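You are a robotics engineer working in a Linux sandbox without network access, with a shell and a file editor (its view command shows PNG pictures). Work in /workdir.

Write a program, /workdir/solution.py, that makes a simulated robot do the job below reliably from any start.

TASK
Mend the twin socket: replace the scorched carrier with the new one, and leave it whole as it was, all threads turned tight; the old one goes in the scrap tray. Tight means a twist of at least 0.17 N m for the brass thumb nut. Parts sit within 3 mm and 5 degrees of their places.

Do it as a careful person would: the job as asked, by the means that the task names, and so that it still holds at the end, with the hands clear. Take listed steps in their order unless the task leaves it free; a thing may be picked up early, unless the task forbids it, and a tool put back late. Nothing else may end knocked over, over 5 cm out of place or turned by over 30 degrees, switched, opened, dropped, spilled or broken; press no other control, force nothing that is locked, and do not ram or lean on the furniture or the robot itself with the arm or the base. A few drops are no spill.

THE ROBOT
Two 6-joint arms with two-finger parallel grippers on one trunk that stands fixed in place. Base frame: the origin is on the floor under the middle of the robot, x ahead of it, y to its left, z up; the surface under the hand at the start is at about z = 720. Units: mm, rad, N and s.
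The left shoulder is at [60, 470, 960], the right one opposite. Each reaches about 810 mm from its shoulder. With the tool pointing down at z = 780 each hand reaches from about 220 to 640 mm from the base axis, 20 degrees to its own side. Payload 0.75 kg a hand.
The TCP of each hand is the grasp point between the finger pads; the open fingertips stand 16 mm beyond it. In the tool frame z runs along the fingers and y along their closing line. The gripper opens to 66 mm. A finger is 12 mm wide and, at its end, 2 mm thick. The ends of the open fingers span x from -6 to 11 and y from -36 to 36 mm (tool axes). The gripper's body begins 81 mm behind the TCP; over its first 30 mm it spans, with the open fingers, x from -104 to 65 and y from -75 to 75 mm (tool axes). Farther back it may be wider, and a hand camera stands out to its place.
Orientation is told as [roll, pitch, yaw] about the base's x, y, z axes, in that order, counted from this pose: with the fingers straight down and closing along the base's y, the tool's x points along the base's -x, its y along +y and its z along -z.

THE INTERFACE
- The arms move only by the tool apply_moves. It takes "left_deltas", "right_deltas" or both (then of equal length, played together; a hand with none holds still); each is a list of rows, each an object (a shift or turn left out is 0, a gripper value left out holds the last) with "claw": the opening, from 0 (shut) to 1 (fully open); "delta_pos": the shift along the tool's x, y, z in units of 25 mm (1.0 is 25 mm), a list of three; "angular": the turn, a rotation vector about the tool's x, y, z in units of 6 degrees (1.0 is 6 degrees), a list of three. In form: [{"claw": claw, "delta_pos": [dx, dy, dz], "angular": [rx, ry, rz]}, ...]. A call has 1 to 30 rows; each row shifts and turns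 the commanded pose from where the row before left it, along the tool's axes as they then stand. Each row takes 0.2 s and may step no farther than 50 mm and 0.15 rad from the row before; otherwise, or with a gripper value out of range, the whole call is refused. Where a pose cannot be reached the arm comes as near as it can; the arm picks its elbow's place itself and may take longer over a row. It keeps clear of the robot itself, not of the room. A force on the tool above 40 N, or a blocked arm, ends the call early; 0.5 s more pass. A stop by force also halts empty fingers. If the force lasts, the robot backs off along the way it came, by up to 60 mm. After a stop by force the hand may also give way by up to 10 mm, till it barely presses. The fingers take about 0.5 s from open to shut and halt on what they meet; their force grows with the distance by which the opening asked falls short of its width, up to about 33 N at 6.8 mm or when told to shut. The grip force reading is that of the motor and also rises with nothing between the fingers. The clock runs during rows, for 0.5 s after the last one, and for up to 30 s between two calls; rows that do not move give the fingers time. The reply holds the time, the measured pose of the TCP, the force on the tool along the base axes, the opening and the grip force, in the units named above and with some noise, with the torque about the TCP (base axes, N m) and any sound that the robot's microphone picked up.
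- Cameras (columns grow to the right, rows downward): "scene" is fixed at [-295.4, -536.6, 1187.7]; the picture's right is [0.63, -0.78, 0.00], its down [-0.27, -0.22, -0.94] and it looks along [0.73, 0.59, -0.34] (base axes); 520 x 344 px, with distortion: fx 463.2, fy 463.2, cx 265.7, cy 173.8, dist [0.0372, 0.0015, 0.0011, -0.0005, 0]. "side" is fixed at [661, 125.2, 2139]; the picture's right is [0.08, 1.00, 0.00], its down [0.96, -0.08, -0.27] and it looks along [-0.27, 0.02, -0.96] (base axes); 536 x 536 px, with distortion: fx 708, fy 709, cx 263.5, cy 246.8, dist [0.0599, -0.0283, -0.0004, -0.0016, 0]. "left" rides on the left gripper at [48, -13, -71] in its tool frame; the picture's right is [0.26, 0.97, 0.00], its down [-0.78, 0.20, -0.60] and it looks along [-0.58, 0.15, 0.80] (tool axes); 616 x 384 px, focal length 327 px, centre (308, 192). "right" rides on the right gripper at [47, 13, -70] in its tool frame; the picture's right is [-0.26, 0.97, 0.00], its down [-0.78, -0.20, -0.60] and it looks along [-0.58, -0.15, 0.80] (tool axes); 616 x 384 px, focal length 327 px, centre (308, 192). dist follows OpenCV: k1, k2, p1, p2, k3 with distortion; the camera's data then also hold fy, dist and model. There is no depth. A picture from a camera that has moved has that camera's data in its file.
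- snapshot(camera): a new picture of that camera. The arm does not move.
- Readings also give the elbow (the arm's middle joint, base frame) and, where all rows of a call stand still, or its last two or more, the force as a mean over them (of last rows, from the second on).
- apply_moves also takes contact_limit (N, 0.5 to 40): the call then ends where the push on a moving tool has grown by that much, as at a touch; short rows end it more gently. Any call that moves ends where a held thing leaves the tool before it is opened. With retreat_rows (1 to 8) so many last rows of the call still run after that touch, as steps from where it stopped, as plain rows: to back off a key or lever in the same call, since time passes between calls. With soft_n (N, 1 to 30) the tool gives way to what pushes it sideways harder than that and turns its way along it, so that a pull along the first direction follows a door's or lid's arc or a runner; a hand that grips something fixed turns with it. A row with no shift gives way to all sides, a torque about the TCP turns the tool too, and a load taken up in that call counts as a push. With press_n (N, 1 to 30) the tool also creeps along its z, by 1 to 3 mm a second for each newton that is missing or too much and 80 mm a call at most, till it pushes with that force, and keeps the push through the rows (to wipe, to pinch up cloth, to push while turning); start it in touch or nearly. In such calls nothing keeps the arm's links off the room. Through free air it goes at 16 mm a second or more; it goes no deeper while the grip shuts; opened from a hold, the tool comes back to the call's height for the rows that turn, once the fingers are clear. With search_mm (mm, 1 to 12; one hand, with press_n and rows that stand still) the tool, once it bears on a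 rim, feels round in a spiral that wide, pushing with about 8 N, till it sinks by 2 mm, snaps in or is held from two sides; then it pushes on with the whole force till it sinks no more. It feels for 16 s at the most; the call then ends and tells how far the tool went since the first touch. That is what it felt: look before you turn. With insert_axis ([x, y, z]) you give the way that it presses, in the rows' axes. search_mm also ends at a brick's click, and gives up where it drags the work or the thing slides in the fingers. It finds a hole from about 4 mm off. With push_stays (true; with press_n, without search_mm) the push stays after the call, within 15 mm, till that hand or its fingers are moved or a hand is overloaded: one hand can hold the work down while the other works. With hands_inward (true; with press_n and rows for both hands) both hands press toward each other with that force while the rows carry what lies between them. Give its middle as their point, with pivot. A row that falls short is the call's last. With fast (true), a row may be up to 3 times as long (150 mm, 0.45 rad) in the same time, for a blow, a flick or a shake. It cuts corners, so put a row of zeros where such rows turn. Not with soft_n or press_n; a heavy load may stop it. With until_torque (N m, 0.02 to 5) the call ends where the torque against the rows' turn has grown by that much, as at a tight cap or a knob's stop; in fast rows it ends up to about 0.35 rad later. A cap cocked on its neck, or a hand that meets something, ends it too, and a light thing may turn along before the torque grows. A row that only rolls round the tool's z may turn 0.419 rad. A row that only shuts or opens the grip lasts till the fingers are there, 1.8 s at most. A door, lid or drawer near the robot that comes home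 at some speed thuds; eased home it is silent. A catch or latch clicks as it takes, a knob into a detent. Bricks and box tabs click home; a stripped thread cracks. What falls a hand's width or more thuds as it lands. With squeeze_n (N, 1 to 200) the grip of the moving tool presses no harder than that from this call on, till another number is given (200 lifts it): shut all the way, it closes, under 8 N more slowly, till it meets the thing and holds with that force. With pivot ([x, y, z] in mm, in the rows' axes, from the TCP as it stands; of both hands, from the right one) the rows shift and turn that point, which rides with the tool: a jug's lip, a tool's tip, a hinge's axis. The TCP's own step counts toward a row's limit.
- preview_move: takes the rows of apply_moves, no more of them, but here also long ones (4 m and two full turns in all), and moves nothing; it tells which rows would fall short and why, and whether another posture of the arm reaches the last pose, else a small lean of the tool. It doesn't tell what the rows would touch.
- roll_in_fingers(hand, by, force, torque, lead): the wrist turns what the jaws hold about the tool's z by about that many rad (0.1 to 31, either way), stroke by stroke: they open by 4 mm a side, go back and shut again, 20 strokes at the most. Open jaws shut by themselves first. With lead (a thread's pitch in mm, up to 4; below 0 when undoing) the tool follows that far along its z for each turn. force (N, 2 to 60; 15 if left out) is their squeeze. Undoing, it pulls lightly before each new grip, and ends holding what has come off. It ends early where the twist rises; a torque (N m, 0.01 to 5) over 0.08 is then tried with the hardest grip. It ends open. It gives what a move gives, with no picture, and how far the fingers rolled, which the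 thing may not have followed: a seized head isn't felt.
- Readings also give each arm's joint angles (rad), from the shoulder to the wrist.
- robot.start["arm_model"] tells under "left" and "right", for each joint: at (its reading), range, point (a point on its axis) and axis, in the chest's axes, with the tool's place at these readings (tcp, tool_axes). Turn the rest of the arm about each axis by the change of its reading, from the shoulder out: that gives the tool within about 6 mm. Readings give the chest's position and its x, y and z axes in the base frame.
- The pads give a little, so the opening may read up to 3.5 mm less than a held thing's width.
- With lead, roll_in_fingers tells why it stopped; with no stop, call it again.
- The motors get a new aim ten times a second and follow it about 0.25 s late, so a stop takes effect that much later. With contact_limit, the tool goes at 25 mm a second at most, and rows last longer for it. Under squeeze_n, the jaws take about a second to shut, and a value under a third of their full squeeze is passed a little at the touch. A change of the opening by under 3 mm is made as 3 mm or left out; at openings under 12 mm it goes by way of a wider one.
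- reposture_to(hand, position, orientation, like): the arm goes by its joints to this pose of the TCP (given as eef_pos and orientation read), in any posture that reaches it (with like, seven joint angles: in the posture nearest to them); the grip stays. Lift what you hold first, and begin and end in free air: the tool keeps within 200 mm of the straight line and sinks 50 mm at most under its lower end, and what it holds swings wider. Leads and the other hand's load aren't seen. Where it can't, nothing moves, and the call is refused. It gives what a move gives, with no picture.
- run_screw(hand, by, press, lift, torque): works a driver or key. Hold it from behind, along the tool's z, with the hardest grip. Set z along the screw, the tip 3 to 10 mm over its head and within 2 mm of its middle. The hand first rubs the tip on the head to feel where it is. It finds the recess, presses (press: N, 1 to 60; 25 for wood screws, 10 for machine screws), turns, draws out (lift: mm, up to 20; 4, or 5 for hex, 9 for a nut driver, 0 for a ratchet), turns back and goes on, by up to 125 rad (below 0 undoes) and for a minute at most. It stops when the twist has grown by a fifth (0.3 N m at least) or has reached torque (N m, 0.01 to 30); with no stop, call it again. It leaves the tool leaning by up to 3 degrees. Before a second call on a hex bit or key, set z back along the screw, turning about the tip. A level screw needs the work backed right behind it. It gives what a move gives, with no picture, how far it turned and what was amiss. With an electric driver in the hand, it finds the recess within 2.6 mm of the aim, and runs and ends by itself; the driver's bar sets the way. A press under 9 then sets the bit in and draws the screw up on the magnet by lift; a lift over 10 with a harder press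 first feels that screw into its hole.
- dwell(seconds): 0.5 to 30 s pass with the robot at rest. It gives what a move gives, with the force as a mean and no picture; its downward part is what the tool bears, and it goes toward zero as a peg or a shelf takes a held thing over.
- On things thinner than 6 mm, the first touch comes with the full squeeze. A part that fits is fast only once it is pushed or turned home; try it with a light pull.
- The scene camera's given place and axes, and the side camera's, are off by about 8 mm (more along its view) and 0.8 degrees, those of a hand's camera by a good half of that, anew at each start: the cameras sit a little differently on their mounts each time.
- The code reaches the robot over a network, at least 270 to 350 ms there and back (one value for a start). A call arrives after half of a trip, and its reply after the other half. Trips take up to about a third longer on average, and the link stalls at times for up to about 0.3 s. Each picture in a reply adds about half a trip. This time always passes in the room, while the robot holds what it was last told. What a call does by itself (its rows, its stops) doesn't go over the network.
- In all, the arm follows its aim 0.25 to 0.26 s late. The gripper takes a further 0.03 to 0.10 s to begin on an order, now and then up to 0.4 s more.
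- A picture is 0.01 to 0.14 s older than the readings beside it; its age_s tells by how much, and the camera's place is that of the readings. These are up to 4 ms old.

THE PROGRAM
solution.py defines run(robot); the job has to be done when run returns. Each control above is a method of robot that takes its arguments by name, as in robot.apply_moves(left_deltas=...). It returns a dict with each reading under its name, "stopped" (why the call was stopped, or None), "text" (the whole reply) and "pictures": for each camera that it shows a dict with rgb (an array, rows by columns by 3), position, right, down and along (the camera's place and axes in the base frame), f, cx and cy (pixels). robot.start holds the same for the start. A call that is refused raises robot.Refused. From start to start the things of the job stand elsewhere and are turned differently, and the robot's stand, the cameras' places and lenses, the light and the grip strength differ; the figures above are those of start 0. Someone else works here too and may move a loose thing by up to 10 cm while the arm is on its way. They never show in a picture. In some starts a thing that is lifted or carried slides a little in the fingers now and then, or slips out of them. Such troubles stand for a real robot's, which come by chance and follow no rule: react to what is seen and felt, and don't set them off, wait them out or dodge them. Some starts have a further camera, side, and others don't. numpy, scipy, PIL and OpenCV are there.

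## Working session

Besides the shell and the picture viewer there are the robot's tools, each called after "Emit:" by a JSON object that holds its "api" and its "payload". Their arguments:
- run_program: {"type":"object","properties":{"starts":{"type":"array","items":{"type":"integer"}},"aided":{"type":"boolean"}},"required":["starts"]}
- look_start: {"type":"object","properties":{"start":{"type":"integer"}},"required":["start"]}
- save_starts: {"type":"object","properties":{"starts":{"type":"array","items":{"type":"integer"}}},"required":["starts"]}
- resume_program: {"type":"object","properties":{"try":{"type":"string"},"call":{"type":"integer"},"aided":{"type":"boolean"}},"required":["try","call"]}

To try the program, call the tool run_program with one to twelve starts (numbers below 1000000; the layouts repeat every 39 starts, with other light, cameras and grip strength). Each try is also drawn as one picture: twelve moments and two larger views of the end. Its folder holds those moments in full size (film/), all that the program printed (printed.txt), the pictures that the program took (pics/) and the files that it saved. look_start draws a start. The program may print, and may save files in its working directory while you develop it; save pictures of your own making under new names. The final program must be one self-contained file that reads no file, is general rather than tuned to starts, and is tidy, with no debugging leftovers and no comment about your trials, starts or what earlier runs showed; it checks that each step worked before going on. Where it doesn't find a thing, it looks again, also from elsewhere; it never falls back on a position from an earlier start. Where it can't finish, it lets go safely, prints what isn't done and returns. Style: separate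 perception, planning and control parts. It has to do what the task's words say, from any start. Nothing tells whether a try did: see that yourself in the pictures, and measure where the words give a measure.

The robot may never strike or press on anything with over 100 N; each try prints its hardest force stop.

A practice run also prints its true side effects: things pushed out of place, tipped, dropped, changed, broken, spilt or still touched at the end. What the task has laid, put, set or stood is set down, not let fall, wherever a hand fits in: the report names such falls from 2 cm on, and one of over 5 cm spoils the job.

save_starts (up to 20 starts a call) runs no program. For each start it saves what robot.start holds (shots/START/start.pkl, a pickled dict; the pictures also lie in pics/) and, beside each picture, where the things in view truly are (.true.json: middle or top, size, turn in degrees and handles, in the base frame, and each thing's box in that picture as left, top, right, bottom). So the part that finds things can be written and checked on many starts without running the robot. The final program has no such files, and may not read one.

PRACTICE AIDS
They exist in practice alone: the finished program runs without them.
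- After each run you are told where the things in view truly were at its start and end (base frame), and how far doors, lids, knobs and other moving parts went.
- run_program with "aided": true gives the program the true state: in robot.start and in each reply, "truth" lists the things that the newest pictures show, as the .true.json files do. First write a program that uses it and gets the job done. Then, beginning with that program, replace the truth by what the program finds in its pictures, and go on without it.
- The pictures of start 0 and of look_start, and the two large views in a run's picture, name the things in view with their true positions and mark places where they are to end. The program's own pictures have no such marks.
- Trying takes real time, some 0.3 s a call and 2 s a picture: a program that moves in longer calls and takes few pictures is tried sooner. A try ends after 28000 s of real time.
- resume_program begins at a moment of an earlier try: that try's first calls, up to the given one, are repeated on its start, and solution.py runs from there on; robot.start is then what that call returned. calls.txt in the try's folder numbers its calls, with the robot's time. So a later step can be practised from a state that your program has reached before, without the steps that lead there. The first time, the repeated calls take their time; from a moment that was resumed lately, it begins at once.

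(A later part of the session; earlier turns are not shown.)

View /tmp/m1.png

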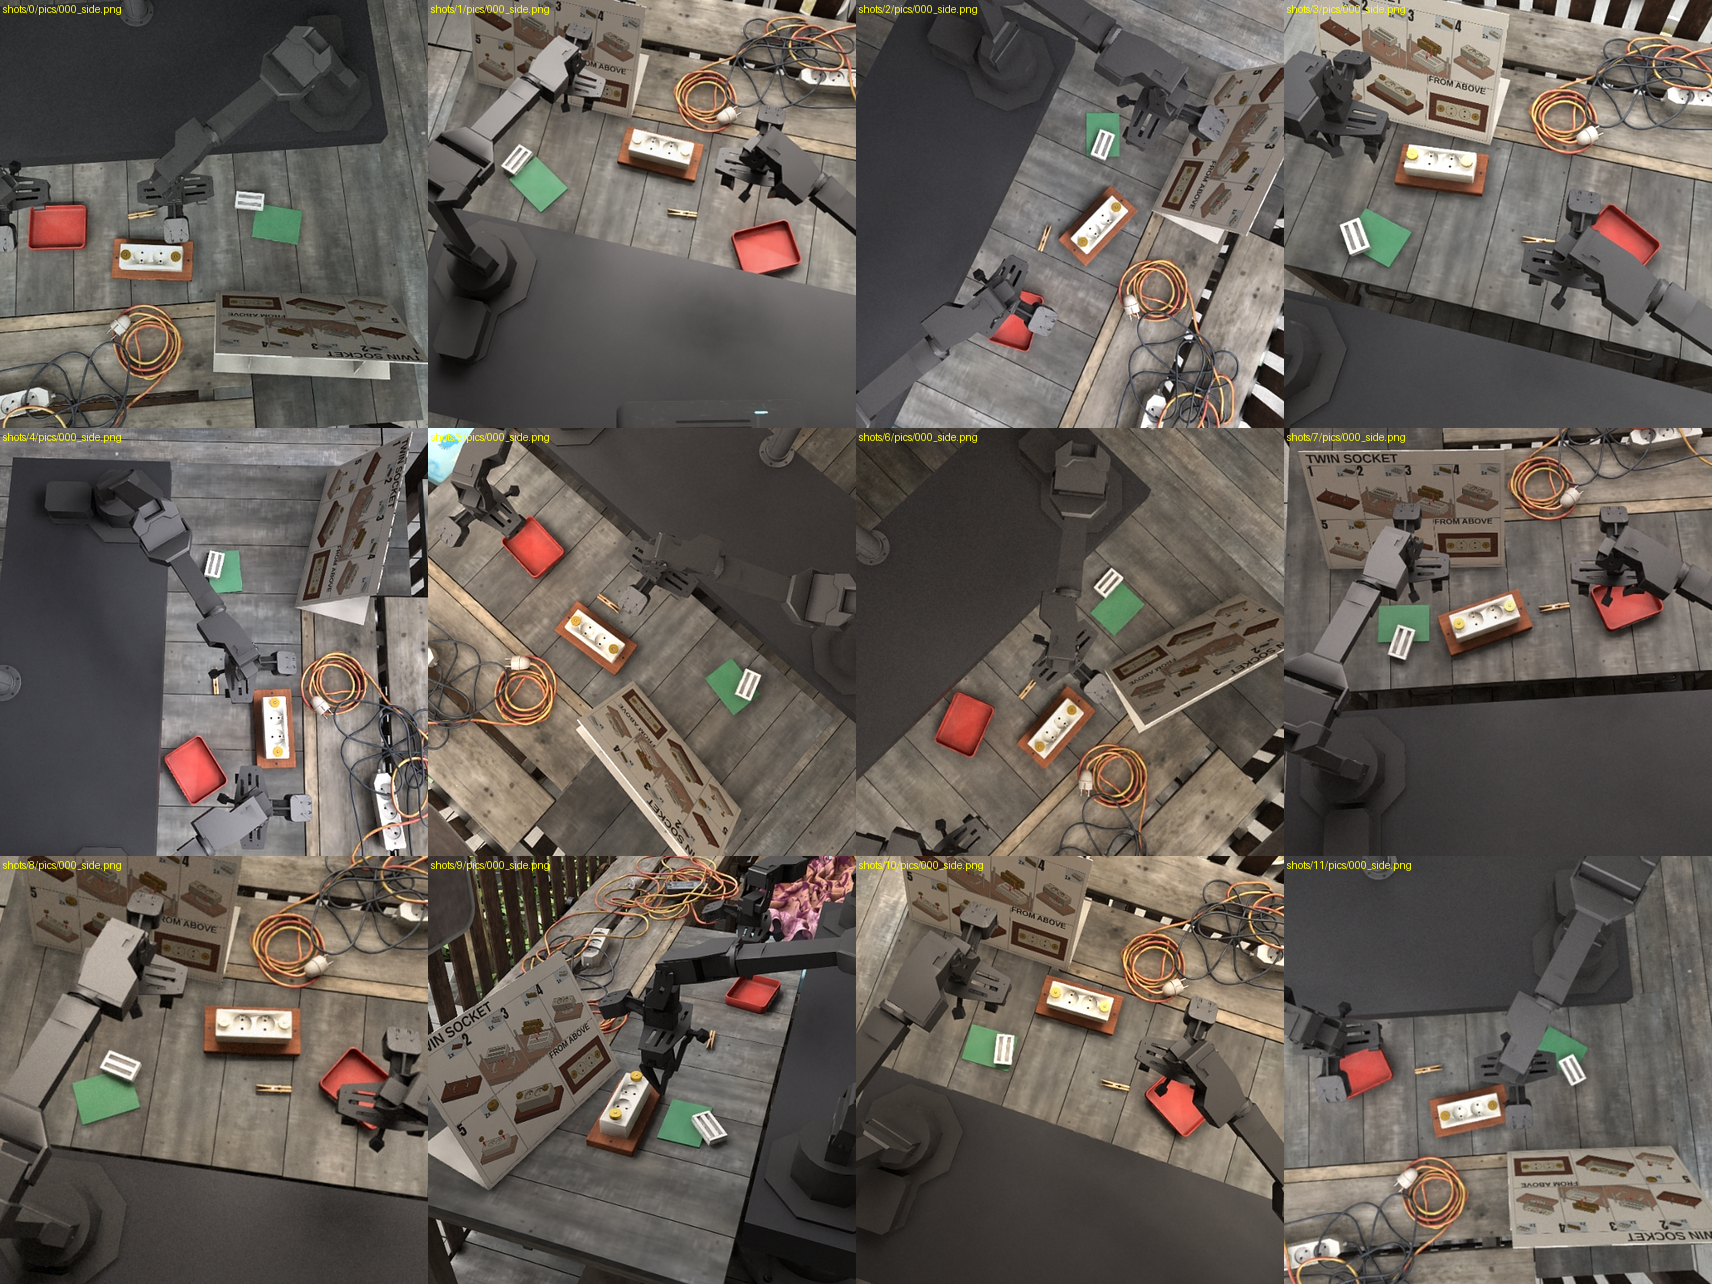

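View /tmp/m2.png

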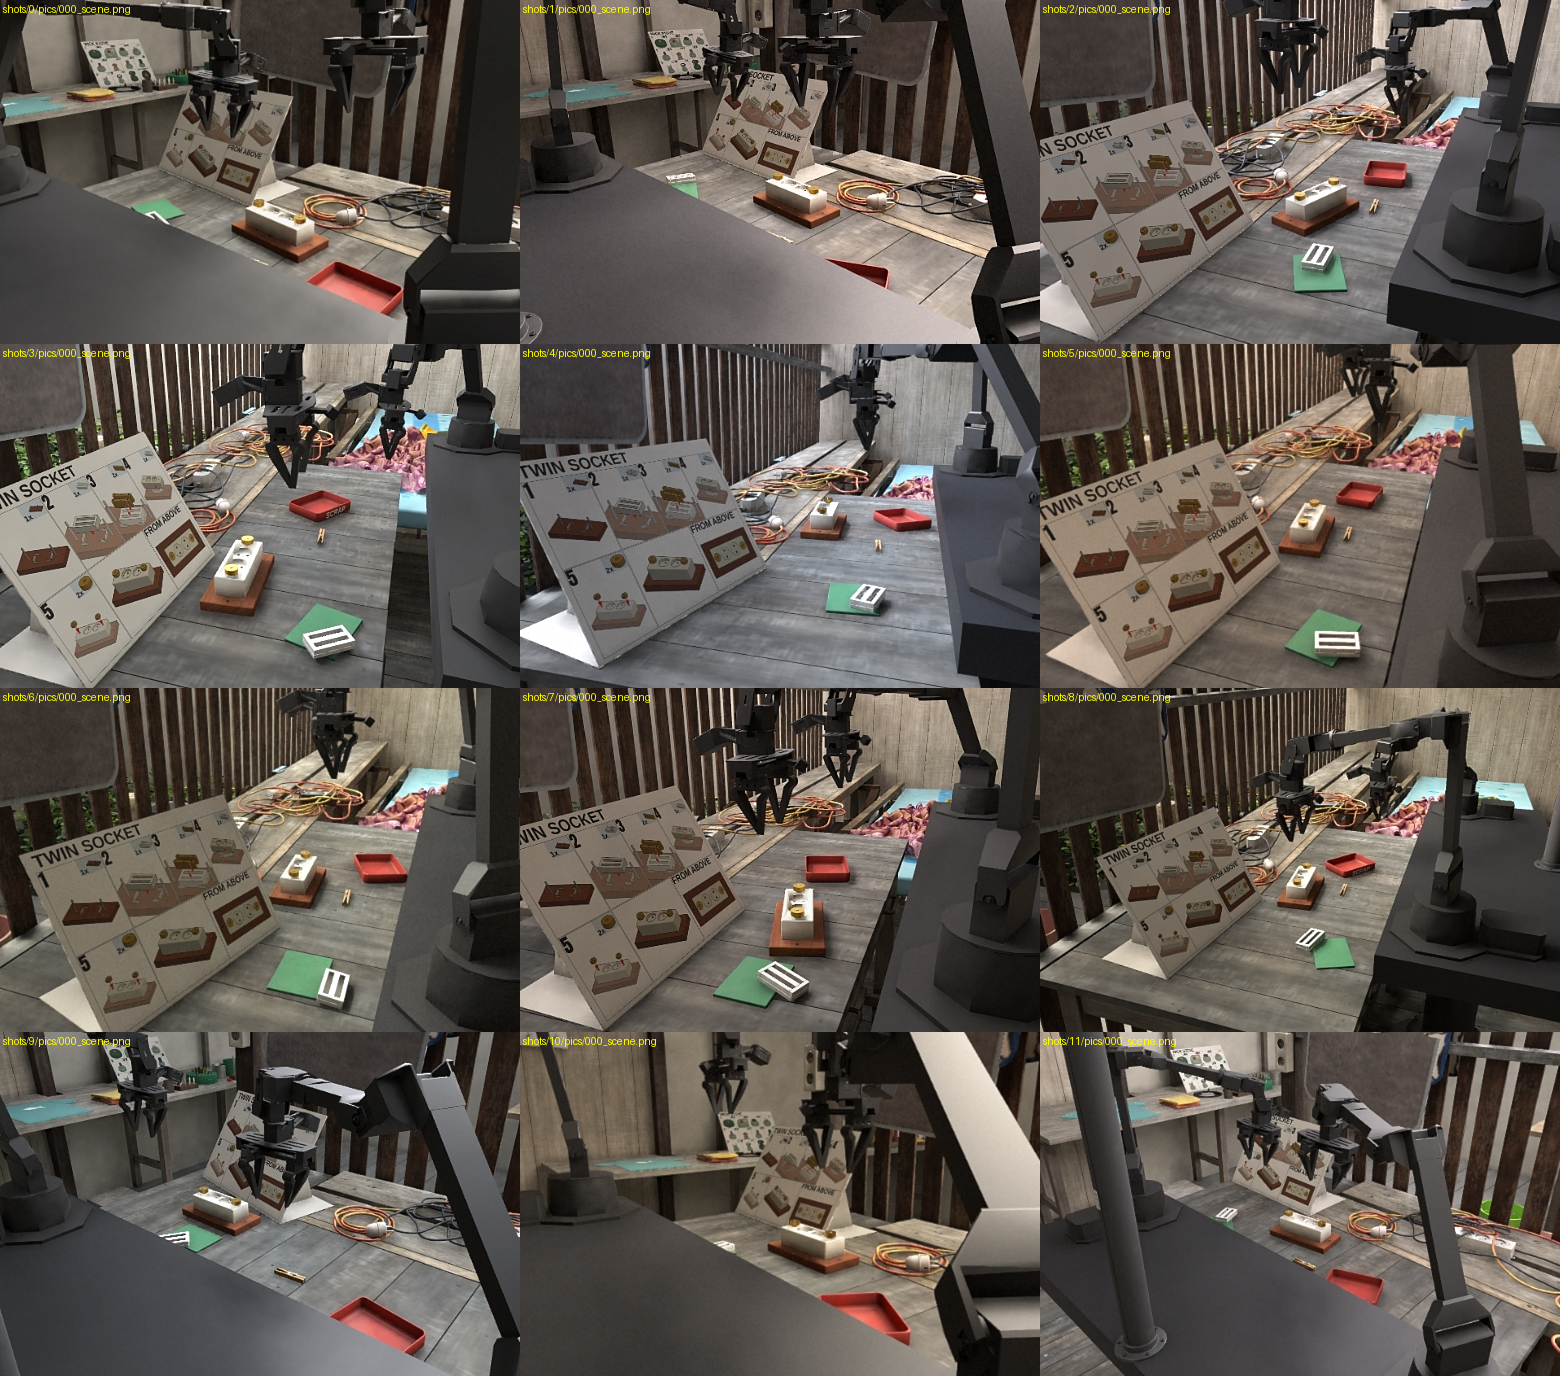

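View /tmp/m3.png

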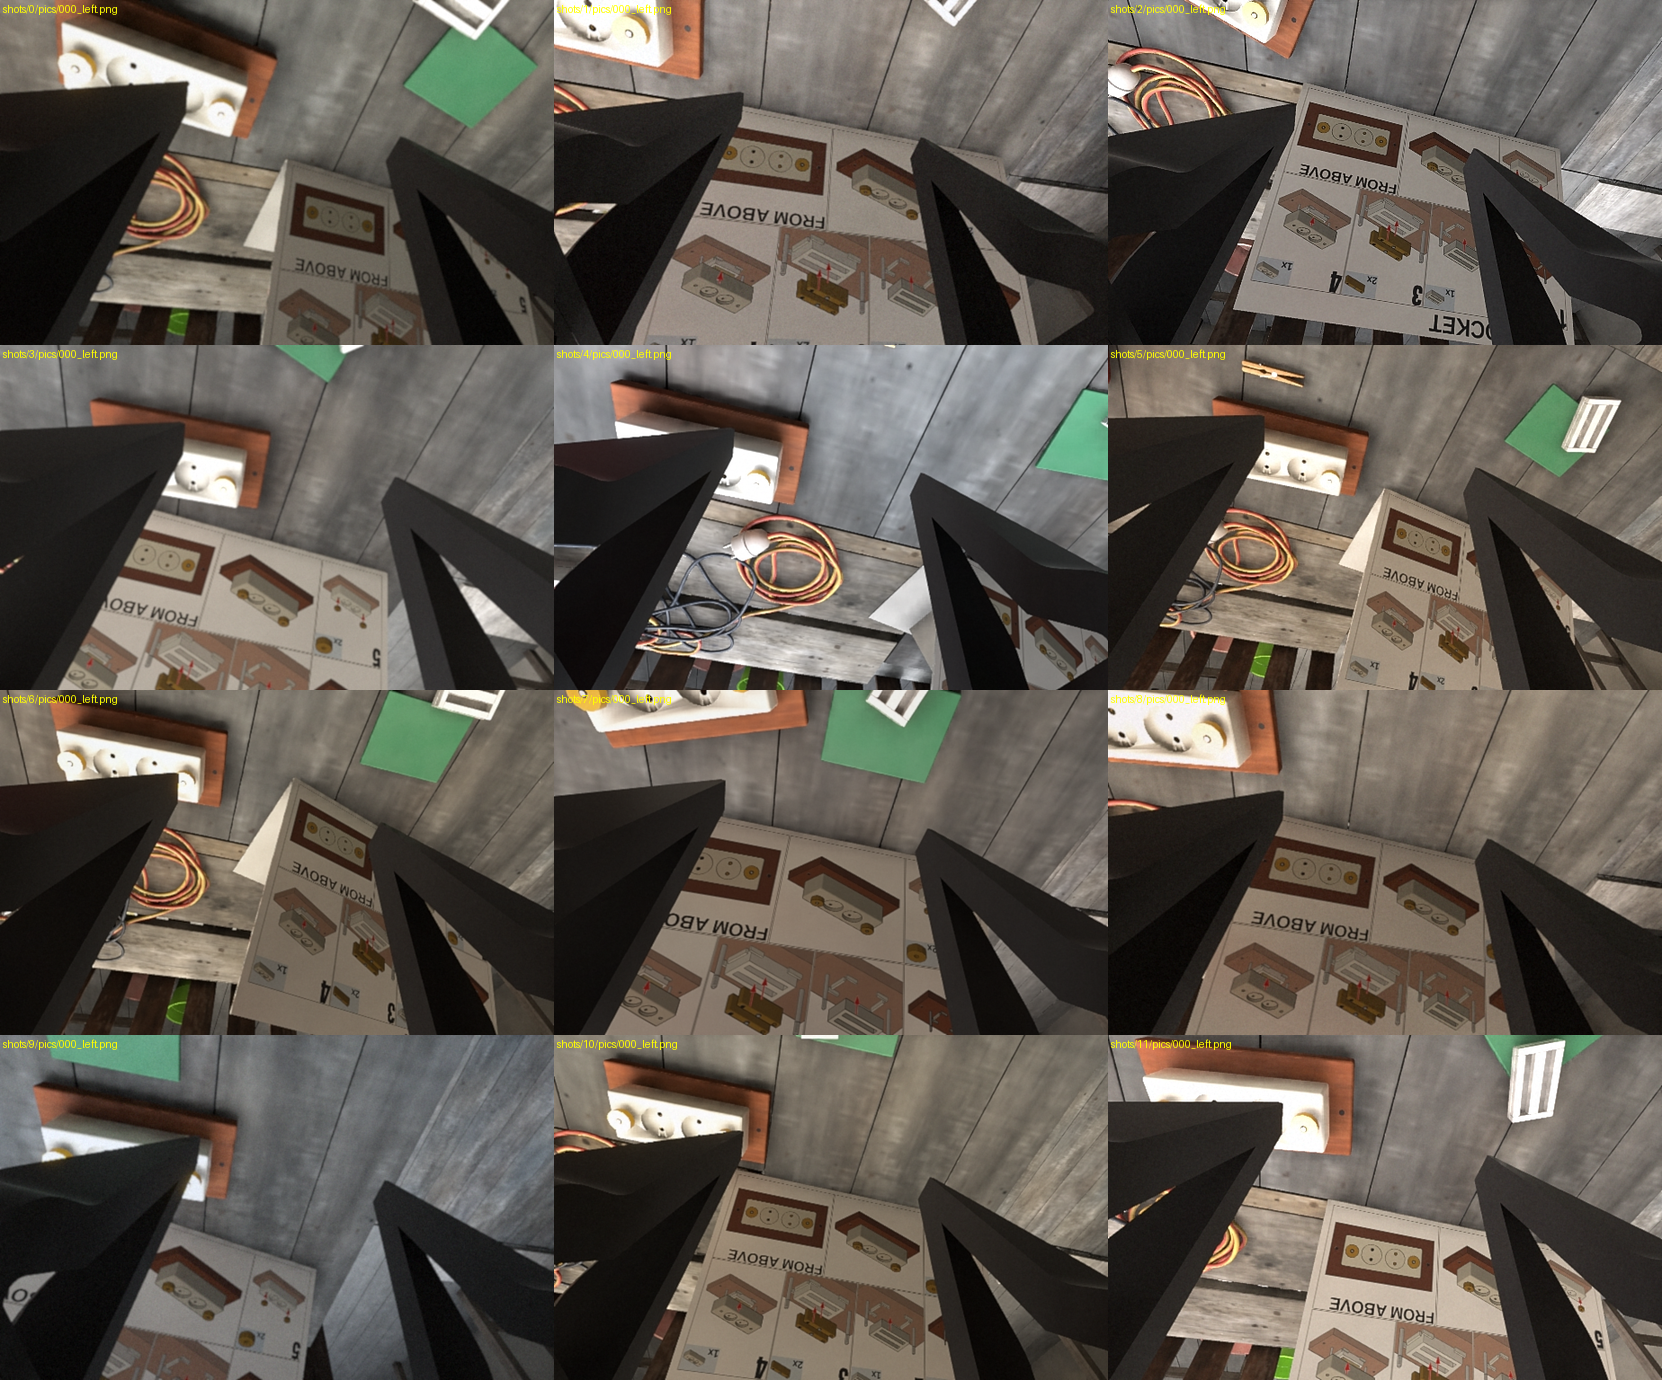

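```bash
cd /workdir; python3 -c "
from PIL import Image
a=Image.open('shots/7/pics/000_left.png').rotate(180).resize((1232,768),Image.LANCZOS)
b=Image.open('shots/10/pics/000_left.png').rotate(180).resize((1232,768),Image.LANCZOS)
M=Image.new('RGB',(1232,1536));M.paste(a,(0,0));M.paste(b,(0,768));M.save('/tmp/l.png')
Image.open('shots/4/pics/000_scene.png').crop((0,80,260,340)).resize((1300,1300),Image.LANCZOS).save('/tmp/l2.png')
"; grep -E "==|drawer" summ.txt | head -30; grep "clothes peg" summ.txt
```

```text
== 0 ['scene', 'right', 'left', 'side'] [343.9, 83.2, 976.2] [354.5, -222.7, 1058.3] [-0.0, 0.1, 960.0] [-295.4 -536.6 1187.7]
== 1 ['scene', 'right', 'left', 'side'] [416.7, 362.3, 981.3] [287.2, -36.7, 1040.7] [-0.2, -0.0, 959.8] [-267.9 -521.7 1179. ]
    tool drawer [303.0, -156.0, 606.0] None None None None {'handles': [[138.0, -156.0, 625.0]], 'moves': 'slides', 'axis': [-1.0, 0.0, 0.0], 'now': 0.0, 'shut_open': [0.0, 260.0]}
== 2 ['scene', 'right', 'left', 'side'] [405.9, 415.1, 1057.5] [289.3, 5.6, 943.2] [-0.2, -0.1, 960.3] [  84.8 1126.3 1174.4]
    tool drawer [303.0, -106.0, 606.0] None None None None {'handles': [[138.0, -106.0, 625.0]], 'moves': 'slides', 'axis': [-1.0, 0.0, 0.0], 'now': 0.0, 'shut_open': [0.0, 260.0]}
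== 3 ['scene', 'right', 'left', 'side'] [402.4, 419.1, 1000.4] [288.3, 18.9, 942.6] [-0.1, 0.1, 960.0] [ 257.8 1047.5 1209.3]
    tape drawer [403.0, 381.0, 606.0] None None None None {'handles': [[238.0, 381.0, 625.0]], 'moves': 'slides', 'axis': [-1.0, 0.0, 0.0], 'now': 0.0, 'shut_open': [0.0, 260.0]}
    tool drawer [403.0, -156.0, 606.0] None None None None {'handles': [[238.0, -156.0, 625.0]], 'moves': 'slides', 'axis': [-1.0, 0.0, 0.0], 'now': 0.0, 'shut_open': [0.0, 260.0]}
== 4 ['scene', 'right', 'left', 'side'] [352.5, 15.1, 970.0] [381.5, -259.9, 988.8] [0.1, 0.1, 959.9] [ 244.2 1114.3 1084.2]
    tool drawer [303.0, -206.0, 606.0] None None None None {'handles': [[138.0, -206.0, 625.0]], 'moves': 'slides', 'axis': [-1.0, 0.0, 0.0], 'now': 0.0, 'shut_open': [0.0, 260.0]}
== 5 ['scene', 'right', 'left', 'side'] [288.6, 32.3, 1056.2] [416.4, -298.3, 1041.5] [0.1, -0.1, 960.1] [ 145.6  898.2 1222.2]
== 6 ['scene', 'right', 'left', 'side'] [325.2, 140.5, 1052.8] [443.0, -266.8, 1006.1] [0.1, 0.1, 960.1] [ 135.  1015.6 1218. ]
== 7 ['scene', 'right', 'left', 'side'] [388.0, 325.0, 976.0] [351.7, -39.3, 987.9] [0.1, -0.1, 960.0] [ 137.2  960.5 1133. ]
    tape drawer [403.0, 331.0, 606.0] None None None None {'handles': [[238.0, 331.0, 625.0]], 'moves': 'slides', 'axis': [-1.0, 0.0, 0.0], 'now': 0.0, 'shut_open': [0.0, 260.0]}
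    tool drawer [403.0, -206.0, 606.0] None None None None {'handles': [[238.0, -206.0, 625.0]], 'moves': 'slides', 'axis': [-1.0, 0.0, 0.0], 'now': 0.0, 'shut_open': [0.0, 260.0]}
== 8 ['scene', 'right', 'left', 'side'] [422.5, 383.0, 990.7] [289.2, -14.1, 943.6] [-0.1, -0.1, 960.0] [  53.4 1376.3 1349.6]
    tape drawer [353.0, 431.0, 606.0] None None None None {'handles': [[188.0, 431.0, 625.0]], 'moves': 'slides', 'axis': [-1.0, 0.0, 0.0], 'now': 0.0, 'shut_open': [0.0, 260.0]}
    tool drawer [353.0, -106.0, 606.0] None None None None {'handles': [[188.0, -106.0, 625.0]], 'moves': 'slides', 'axis': [-1.0, 0.0, 0.0], 'now': 0.0, 'shut_open': [0.0, 260.0]}
== 9 ['scene', 'right', 'left', 'side'] [348.2, 461.8, 975.6] [288.9, 15.3, 942.9] [-0.0, 0.2, 960.1] [-306.9 -465.3 1272.7]
    tape drawer [353.0, 331.0, 606.0] None None None None {'handles': [[188.0, 331.0, 625.0]], 'moves': 'slides', 'axis': [-1.0, 0.0, 0.0], 'now': 0.0, 'shut_open': [0.0, 260.0]}
    tool drawer [353.0, -206.0, 606.0] None None None None {'handles': [[188.0, -206.0, 625.0]], 'moves': 'slides', 'axis': [-1.0, 0.0, 0.0], 'now': 0.0, 'shut_open': [0.0, 260.0]}
== 10 ['scene', 'right', 'left', 'side'] [355.4, 392.3, 1048.8] [353.4, 11.1, 965.7] [0.1, 0.1, 960.0] [-148.7 -553.4 1059.2]
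    tape drawer [303.0, 381.0, 606.0] None None None None {'handles': [[138.0, 381.0, 625.0]], 'moves': 'slides', 'axis': [-1.0, 0.0, 0.0], 'now': 0.0, 'shut_open': [0.0, 260.0]}
    tool drawer [303.0, -156.0, 606.0] None None None None {'handles': [[138.0, -156.0, 625.0]], 'moves': 'slides', 'axis': [-1.0, 0.0, 0.0], 'now': 0.0, 'shut_open': [0.0, 260.0]}
== 11 ['scene', 'right', 'left', 'side'] [344.4, 295.5, 977.3] [289.4, -15.9, 1015.6] [0.0, -0.2, 960.0] [-483.  -650.4 1427.8]
== 12 ['scene', 'right', 'left', 'side'] [348.9, 297.8, 1012.0] [289.8, 4.9, 990.7] [0.2, -0.1, 960.1] [ 241.5 1392.4 1399.5]
    tape drawer [403.0, 381.0, 606.0] None None None None {'handles': [[238.0, 381.0, 625.0]], 'moves': 'slides', 'axis': [-1.0, 0.0, 0.0], 'now': 0.0, 'shut_open': [0.0, 260.0]}
    tool drawer [403.0, -156.0, 606.0] None None None None {'handles': [[238.0, -156.0, 625.0]], 'moves': 'slides', 'axis': [-1.0, 0.0, 0.0], 'now': 0.0, 'shut_open': [0.0, 260.0]}
== 13 ['scene', 'right', 'left', 'side'] [340.1, 243.5, 1047.5] [286.0, -51.0, 1040.1] [0.0, 0.1, 960.0] [-387.1 1076.2 1272. ]
== 14 ['scene', 'right', 'left', 'side'] [387.1, 272.0, 996.4] [344.3, -83.5, 1006.7] [0.1, -0.0, 960.2] [  20.   827.  1200.2]
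    clothes peg [310.0, -20.0, 725.0] [72.0, 12.0, 10.0] -85.0 0 [720.0, 730.0] 
    clothes peg [310.0, 80.0, 725.0] [72.0, 12.0, 10.0] -85.0 0 [720.0, 730.0] 
    clothes peg [310.0, 130.0, 725.0] [72.0, 12.0, 10.0] -85.0 0 [720.0, 730.0] 
    clothes peg [410.0, 80.0, 725.0] [72.0, 12.0, 10.0] -85.0 0 [720.0, 730.0] 
    clothes peg [310.0, 30.0, 725.0] [72.0, 12.0, 10.0] -85.0 0 [720.0, 730.0] 
    clothes peg [360.0, -70.0, 725.0] [72.0, 12.0, 10.0] -85.0 0 [720.0, 730.0] 
    clothes peg [310.0, 30.0, 725.0] [72.0, 12.0, 10.0] -85.0 0 [720.0, 730.0] 
    clothes peg [410.0, 30.0, 725.0] [72.0, 12.0, 10.0] -85.0 0 [720.0, 730.0] 
    clothes peg [360.0, 130.0, 725.0] [72.0, 12.0, 10.0] -85.0 0 [720.0, 730.0] 
    clothes peg [360.0, 30.0, 725.0] [72.0, 12.0, 10.0] -85.0 0 [720.0, 730.0] 
    clothes peg [310.0, 80.0, 725.0] [72.0, 12.0, 10.0] -85.0 0 [720.0, 730.0] 
    clothes peg [310.0, 80.0, 725.0] [72.0, 12.0, 10.0] -85.0 0 [720.0, 730.0] 
    clothes peg [410.0, 80.0, 725.0] [72.0, 12.0, 10.0] -85.0 0 [720.0, 730.0] 
    clothes peg [410.0, 30.0, 725.0] [72.0, 12.0, 10.0] -85.0 0 [720.0, 730.0] 
    clothes peg [410.0, -70.0, 725.0] [72.0, 12.0, 10.0] -85.0 0 [720.0, 730.0] 
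    clothes peg [310.0, 30.0, 725.0] [72.0, 12.0, 10.0] -85.0 0 [720.0, 730.0] 
    clothes peg [360.0, -20.0, 725.0] [72.0, 12.0, 10.0] -85.0 0 [720.0, 730.0] 
    clothes peg [410.0, 80.0, 725.0] [72.0, 12.0, 10.0] -85.0 0 [720.0, 730.0] 
    clothes peg [460.0, 130.0, 725.0] [72.0, 12.0, 10.0] -85.0 0 [720.0, 730.0] 
    clothes peg [460.0, 80.0, 725.0] [72.0, 12.0, 10.0] -85.0 0 [720.0, 730.0] 
    clothes peg [310.0, 30.0, 725.0] [72.0, 12.0, 10.0] -85.0 0 [720.0, 730.0] 
    clothes peg [310.0, -20.0, 725.0] [72.0, 12.0, 10.0] -85.0 0 [720.0, 730.0] 
    clothes peg [310.0, 80.0, 725.0] [72.0, 12.0, 10.0] -85.0 0 [720.0, 730.0] 
    clothes peg [360.0, -20.0, 725.0] [72.0, 12.0, 10.0] -85.0 0 [720.0, 730.0] 
    clothes peg [360.0, 130.0, 725.0] [72.0, 12.0, 10.0] -85.0 0 [720.0, 730.0] 
    clothes peg [310.0, 130.0, 725.0] [72.0, 12.0, 10.0] -85.0 0 [720.0, 730.0] 
    clothes peg [310.0, 30.0, 725.0] [72.0, 12.0, 10.0] -85.0 0 [720.0, 730.0] 
    clothes peg [360.0, 30.0, 725.0] [72.0, 12.0, 10.0] -85.0 0 [720.0, 730.0] 
    clothes peg [360.0, 80.0, 725.0] [72.0, 12.0, 10.0] -85.0 0 [720.0, 730.0] 
    clothes peg [310.0, -20.0, 725.0] [72.0, 12.0, 10.0] -85.0 0 [720.0, 730.0] 
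    clothes peg [410.0, 80.0, 725.0] [72.0, 12.0, 10.0] -85.0 0 [720.0, 730.0] 
    clothes peg [310.0, 80.0, 725.0] [72.0, 12.0, 10.0] -85.0 0 [720.0, 730.0] 
    clothes peg [410.0, 30.0, 725.0] [72.0, 12.0, 10.0] -85.0 0 [720.0, 730.0] 
    clothes peg [410.0, 30.0, 725.0] [72.0, 12.0, 10.0] -85.0 0 [720.0, 730.0] 
    clothes peg [310.0, -20.0, 725.0] [72.0, 12.0, 10.0] -85.0 0 [720.0, 730.0] 
    clothes peg [460.0, 130.0, 725.0] [72.0, 12.0, 10.0] -85.0 0 [720.0, 730.0] 
    clothes peg [360.0, 30.0, 725.0] [72.0, 12.0, 10.0] -85.0 0 [720.0, 730.0] 
    clothes peg [410.0, 80.0, 725.0] [72.0, 12.0, 10.0] -85.0 0 [720.0, 730.0] 
    clothes peg [310.0, 80.0, 725.0] [72.0, 12.0, 10.0] -85.0 0 [720.0, 730.0] 
```

View /tmp/l.png

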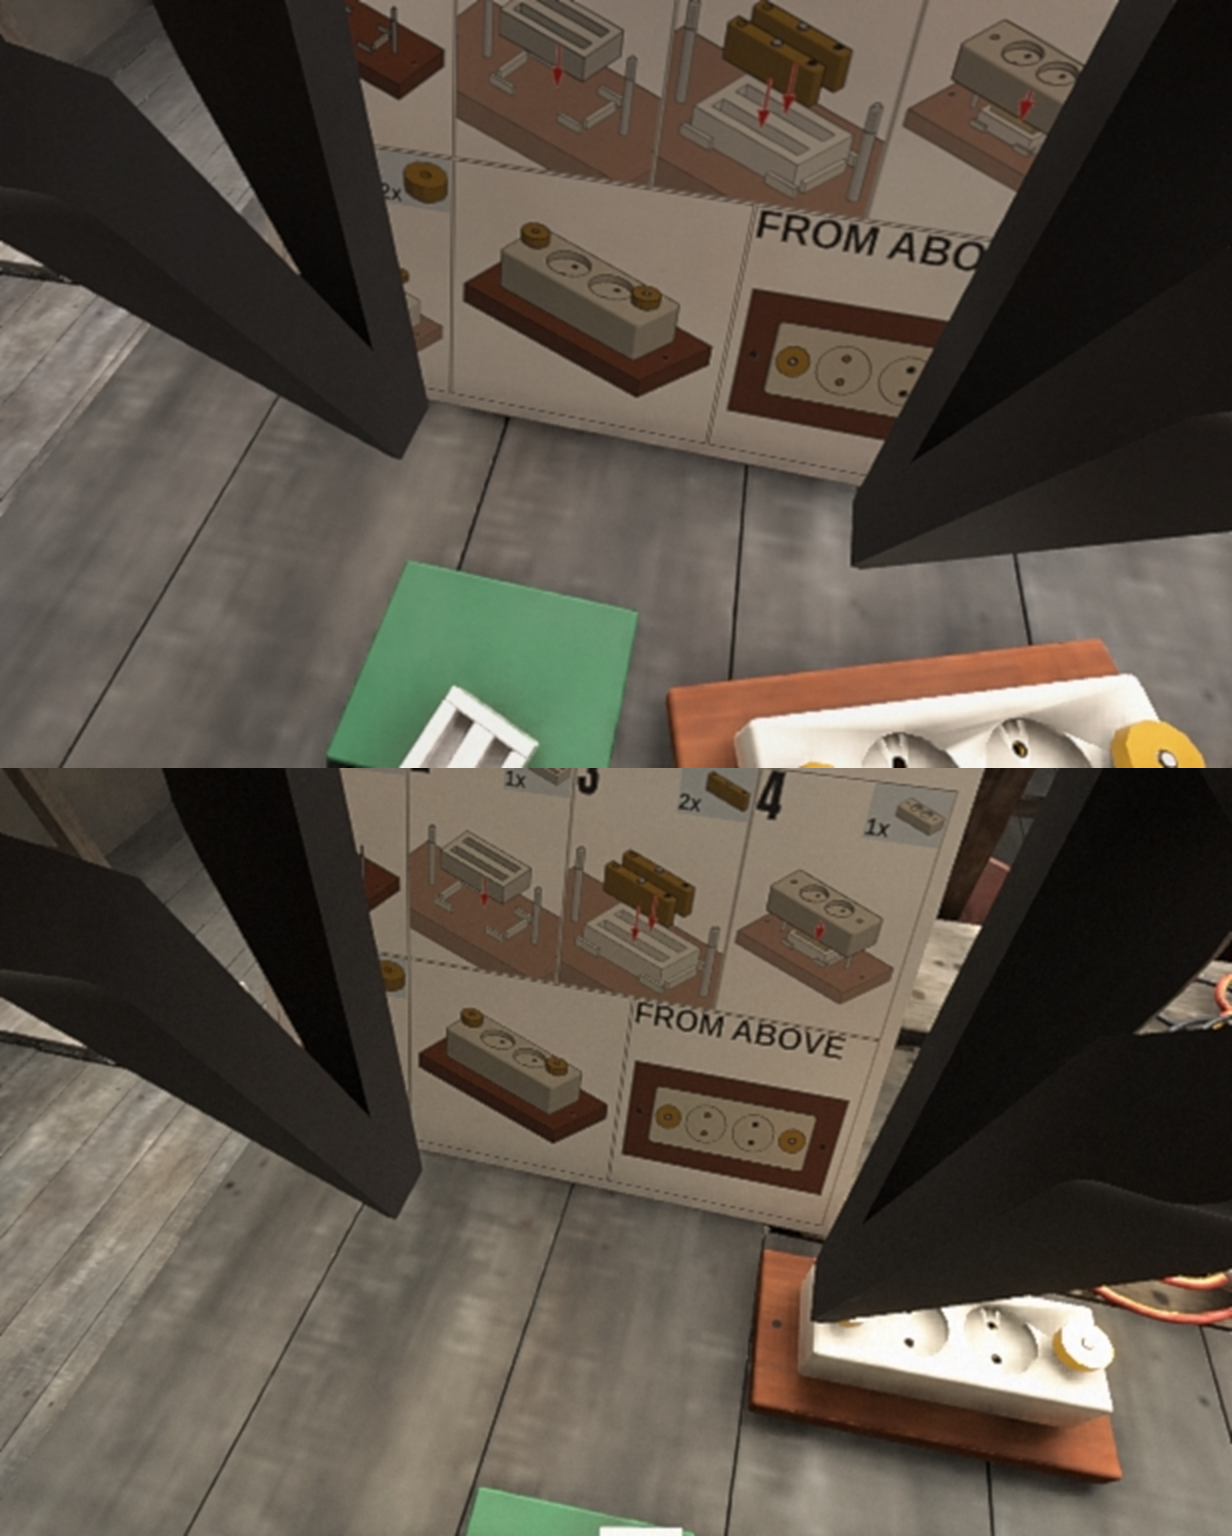

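View /tmp/l2.png

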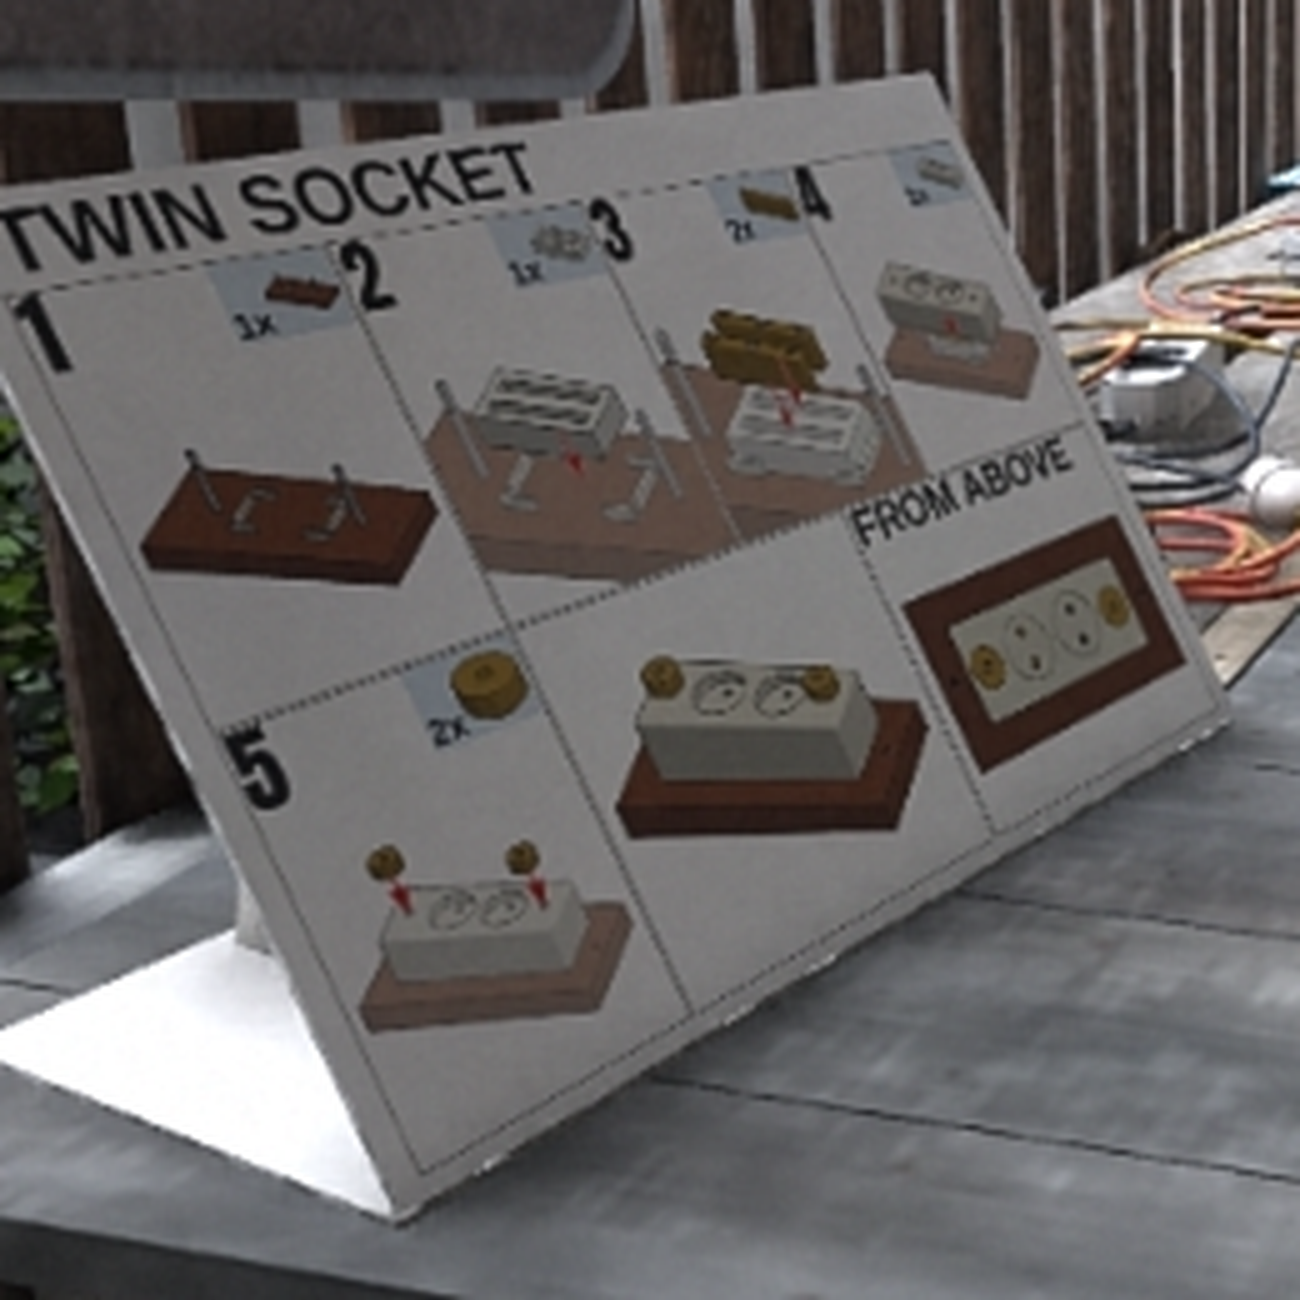

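```bash
cd /workdir; cat > solution.py <<'E'
import numpy as np, pickle, time, os
from scipy.spatial.transform import Rotation as Rot
R0=np.diag([-1.,1,-1])
def pose(r,h):
    return np.array(r[h+'_eef_pos']), Rot.from_euler('xyz',r[h+'_orientation']).as_matrix()@R0
LOG=[]
def run(robot):
    r=robot.start
    print(os.getcwd(), os.path.exists('/workdir/tools'))
    print([a for a in dir(robot) if not a.startswith('_')])
    print(r.keys()); print(r['truth'])
    def show(r,tag):
        LOG.append((tag,r))
        print(tag,r['time_s'],r['left_eef_pos'],r['left_orientation'],r['left_ft_force'],r['left_moment'],r['left_gripper_width'],r['stopped'],list(r.get('pictures',{})))
    show(r,'start')
    r=robot.apply_moves(left_deltas=[{}]);show(r,'zero');print(r['text']);print(r.keys())
    r=robot.apply_moves(left_deltas=[{}]);show(r,'zero')
    r=robot.apply_moves(left_deltas=[{'delta_pos':[-1,0,0]}]*2);show(r,'x+50')
    r=robot.apply_moves(left_deltas=[{'delta_pos':[0,-1,0]}]*2);show(r,'y-50')
    r=robot.apply_moves(left_deltas=[{'delta_pos':[0,0,1]}]*4);show(r,'z-100')
    r=robot.dwell(seconds=1);show(r,'dwell');print(r['text'])
    r=robot.snapshot(camera='left');print(r['text']);print(r.keys());LOG.append(('snap',r))
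    for i in range(5):
        r=robot.apply_moves(left_deltas=[{'delta_pos':[0.04,0,0]}]);show(r,'x-1')
    r=robot.apply_moves(left_deltas=[{'claw':0.4}]);show(r,'claw')
    r=robot.apply_moves(left_deltas=[{'claw':0.0}]);show(r,'claw')
    r=robot.apply_moves(left_deltas=[{'claw':1.0}]);show(r,'claw')
    r=robot.preview_move(left_deltas=[{'angular':[0,0,15]}]);print(r)
    r=robot.preview_move(left_deltas=[{'delta_pos':[-40,0,0]}]);print(r)
    r=robot.apply_moves(left_deltas=[{'angular':[0,0,-3]}]*5);show(r,'rot')
    r=robot.apply_moves(left_deltas=[{'angular':[0,0,-3]}]*5);show(r,'rot')
    pickle.dump(LOG,open('log.pkl','wb'))
E
```

```text
(no output)
```

Emit:
{"api": "run_program", "payload": {"starts": [0], "aided": true}}

```text
start 0: the program ran to its end; ended at 23 s after 19 calls; force stops 0; side effects: none; picture: runs/003_start0/film.png
truly, at the start (base frame, mm): socket block middle [429.0, 2.0, 757.0], turned -96.0 degrees; new carrier middle [295.0, 258.0, 733.0], turned -101.0 degrees; socket cover middle [429.0, 2.0, 760.0], turned -96.0 degrees; contact bar middle [419.0, 3.0, 758.0], turned -96.0 degrees; contact bar middle [438.0, 1.0, 758.0], turned -96.0 degrees; brass thumb nut middle [435.0, 62.0, 786.0], turned -96.0 degrees; brass thumb nut middle [422.0, -57.0, 786.0], turned -96.0 degrees; scrap tray top [331.0, -231.0, 724.0], turned -93.0 degrees; clothes peg middle [310.0, -20.0, 725.0], turned -85.0 degrees; scrap tray middle [331.0, -231.0, 734.0], turned -93.0 degrees; spares board middle [358.0, 323.0, 723.0], turned -104.0 degrees; cream plug of the power strip middle [585.0, -85.0, 743.0], turned -139.0 degrees; leaflet middle [633.0, 353.0, 853.0], turned -96.0 degrees
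truly, at the end (base frame, mm): socket block middle [429.0, 2.0, 757.0], turned -96.0 degrees; new carrier middle [295.0, 258.0, 733.0], turned -101.0 degrees; socket cover middle [429.0, 2.0, 760.0], turned -96.0 degrees; contact bar middle [419.0, 3.0, 758.0], turned -96.0 degrees; contact bar middle [438.0, 1.0, 758.0], turned -96.0 degrees; brass thumb nut middle [435.0, 62.0, 786.0], turned -96.0 degrees; brass thumb nut middle [422.0, -57.0, 786.0], turned -96.0 degrees; scrap tray top [331.0, -231.0, 724.0], turned -93.0 degrees; clothes peg middle [310.0, -20.0, 725.0], turned -85.0 degrees; cream plug of the power strip middle [585.0, -85.0, 743.0], turned -139.0 degrees; scrap tray middle [331.0, -231.0, 734.0], turned -93.0 degrees; spares board middle [358.0, 323.0, 723.0], turned -104.0 degrees; leaflet middle [633.0, 353.0, 853.0], turned -96.0 degrees; tool drawer middle [303.0, -256.0, 606.0], slid to 0.0 (shut 0.0, open 260.0)
truly, parts that move: tool drawer slides from 0 (shut) to 260 (open) mm: 0 at the start, 0 to 0 on the way, 0 at the end
s at the shoulder); short by 928.0 mm and 0.0 rad; no clear posture reaches the last pose from here)', 'left hand would fall short': 'row 1 (row 1: joint 2 at its end (1 is at the shoulder); short by 928.0 mm and 0.0 rad; no clear posture reaches the last pose from here)', 'truth': [{'name': 'socket block', 'centre': [429.0, 2.0, 757.0], 'size': [200.0, 100.0, 74.0], 'yaw': -96.0, 'tilt': 0, 'foot_top_z': [720.0, 794.0]}, {'name': 'new carrier', 'centre': [295.0, 258.0, 733.0], 'size': [72.0, 42.0, 17.0], 'yaw': -101.0, 'tilt': 6, 'foot_top_z': [720.0, 745.0]}, {'name': 'socket cover', 'centre': [429.0, 2.0, 760.0], 'size': [152.0, 58.0, 40.0], 'yaw': -96.0, 'tilt': 0, 'foot_top_z': [740.0, 780.0]}, {'name':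 'contact bar', 'centre': [419.0, 3.0, 758.0], 'size': [58.0, 8.0, 20.0], 'yaw': -96.0, 'tilt': 0, 'foot_top_z': [748.0, 768.0]}, {'name': 'contact bar', 'centre': [438.0, 1.0, 758.0], 'size': [58.0, 8.0, 20.0], 'yaw': -96.0, 'tilt': 0, 'foot_top_z': [748.0, 768.0]}, {'name': 'brass thumb nut', 'centre': [435.0, 62.0, 786.0], 'size': [25.0, 25.0, 13.0], 'yaw': -96.0, 'tilt': 0, 'foot_top_z': [780.0, 793.0]}, {'name': 'brass thumb nut', 'centre': [422.0, -57.0, 786.0], 'size': [25.0, 25.0, 13.0], 'yaw': -96.0, 'tilt': 0, 'foot_top_z': [780.0, 793.0]}, {'name': 'scrap tray', 'top': [331.0, -231.0, 724.0], 'size': [134.0, 104.0], 'yaw': -93.0}, {'name': 'clothes peg', 'centre': [310.0, -20.0, 725.0], 'size': [72.0, 12.0, 10.0], 'yaw': -85.0, 'tilt': 0, 'foot_top_z': [720.0, 730.0]}, {'name': 'cream plug of the power strip', 'centre': [585.0, -85.0, 743.0], 'size': [35.0, 37.0, 65.0], 'yaw': -139.0, 'tilt': 92, 'foot_top_z': [720.0, 765.0]}, {'name': 'scrap tray', 'centre': [331.0, -231.0, 734.0], 'size': [140.0, 110.0, 28.0], 'yaw': -93.0, 'tilt': 0, 'foot_top_z': [720.0, 748.0]}, {'name': 'spares board', 'centre': [358.0, 323.0, 723.0], 'size': [120.0, 90.0, 6.0], 'yaw': -104.0, 'tilt': 0, 'foot_top_z': [720.0, 726.0]}, {'name': 'leaflet', 'centre': [633.0, 353.0, 853.0], 'size': [420.0, 193.0, 265.0], 'yaw': -96.0, 'tilt': 0, 'foot_top_z': [720.0, 985.0]}, {'name': 'tool drawer', 'centre': [303.0, -256.0, 606.0], 'handles': [[138.0, -256.0, 625.0]], 'moves': 'slides', 'axis': [-1.0, 0.0, 0.0], 'now': 0.0, 'shut_open': [0.0, 260.0]}], 'pictures': {}}
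rot 21.3 [387.6, 35.8, 864.3] [0.021, -0.028, 1.56] [7.2, -9.6, -1.5] [0.07, -0.03, -0.01] 65.9 None []
rot 22.6 [387.3, 35.6, 864.5] [0.005, -0.035, 2.128] [7.1, -10.0, -1.1] [0.07, 0.04, 0.02] 65.9 None []
```

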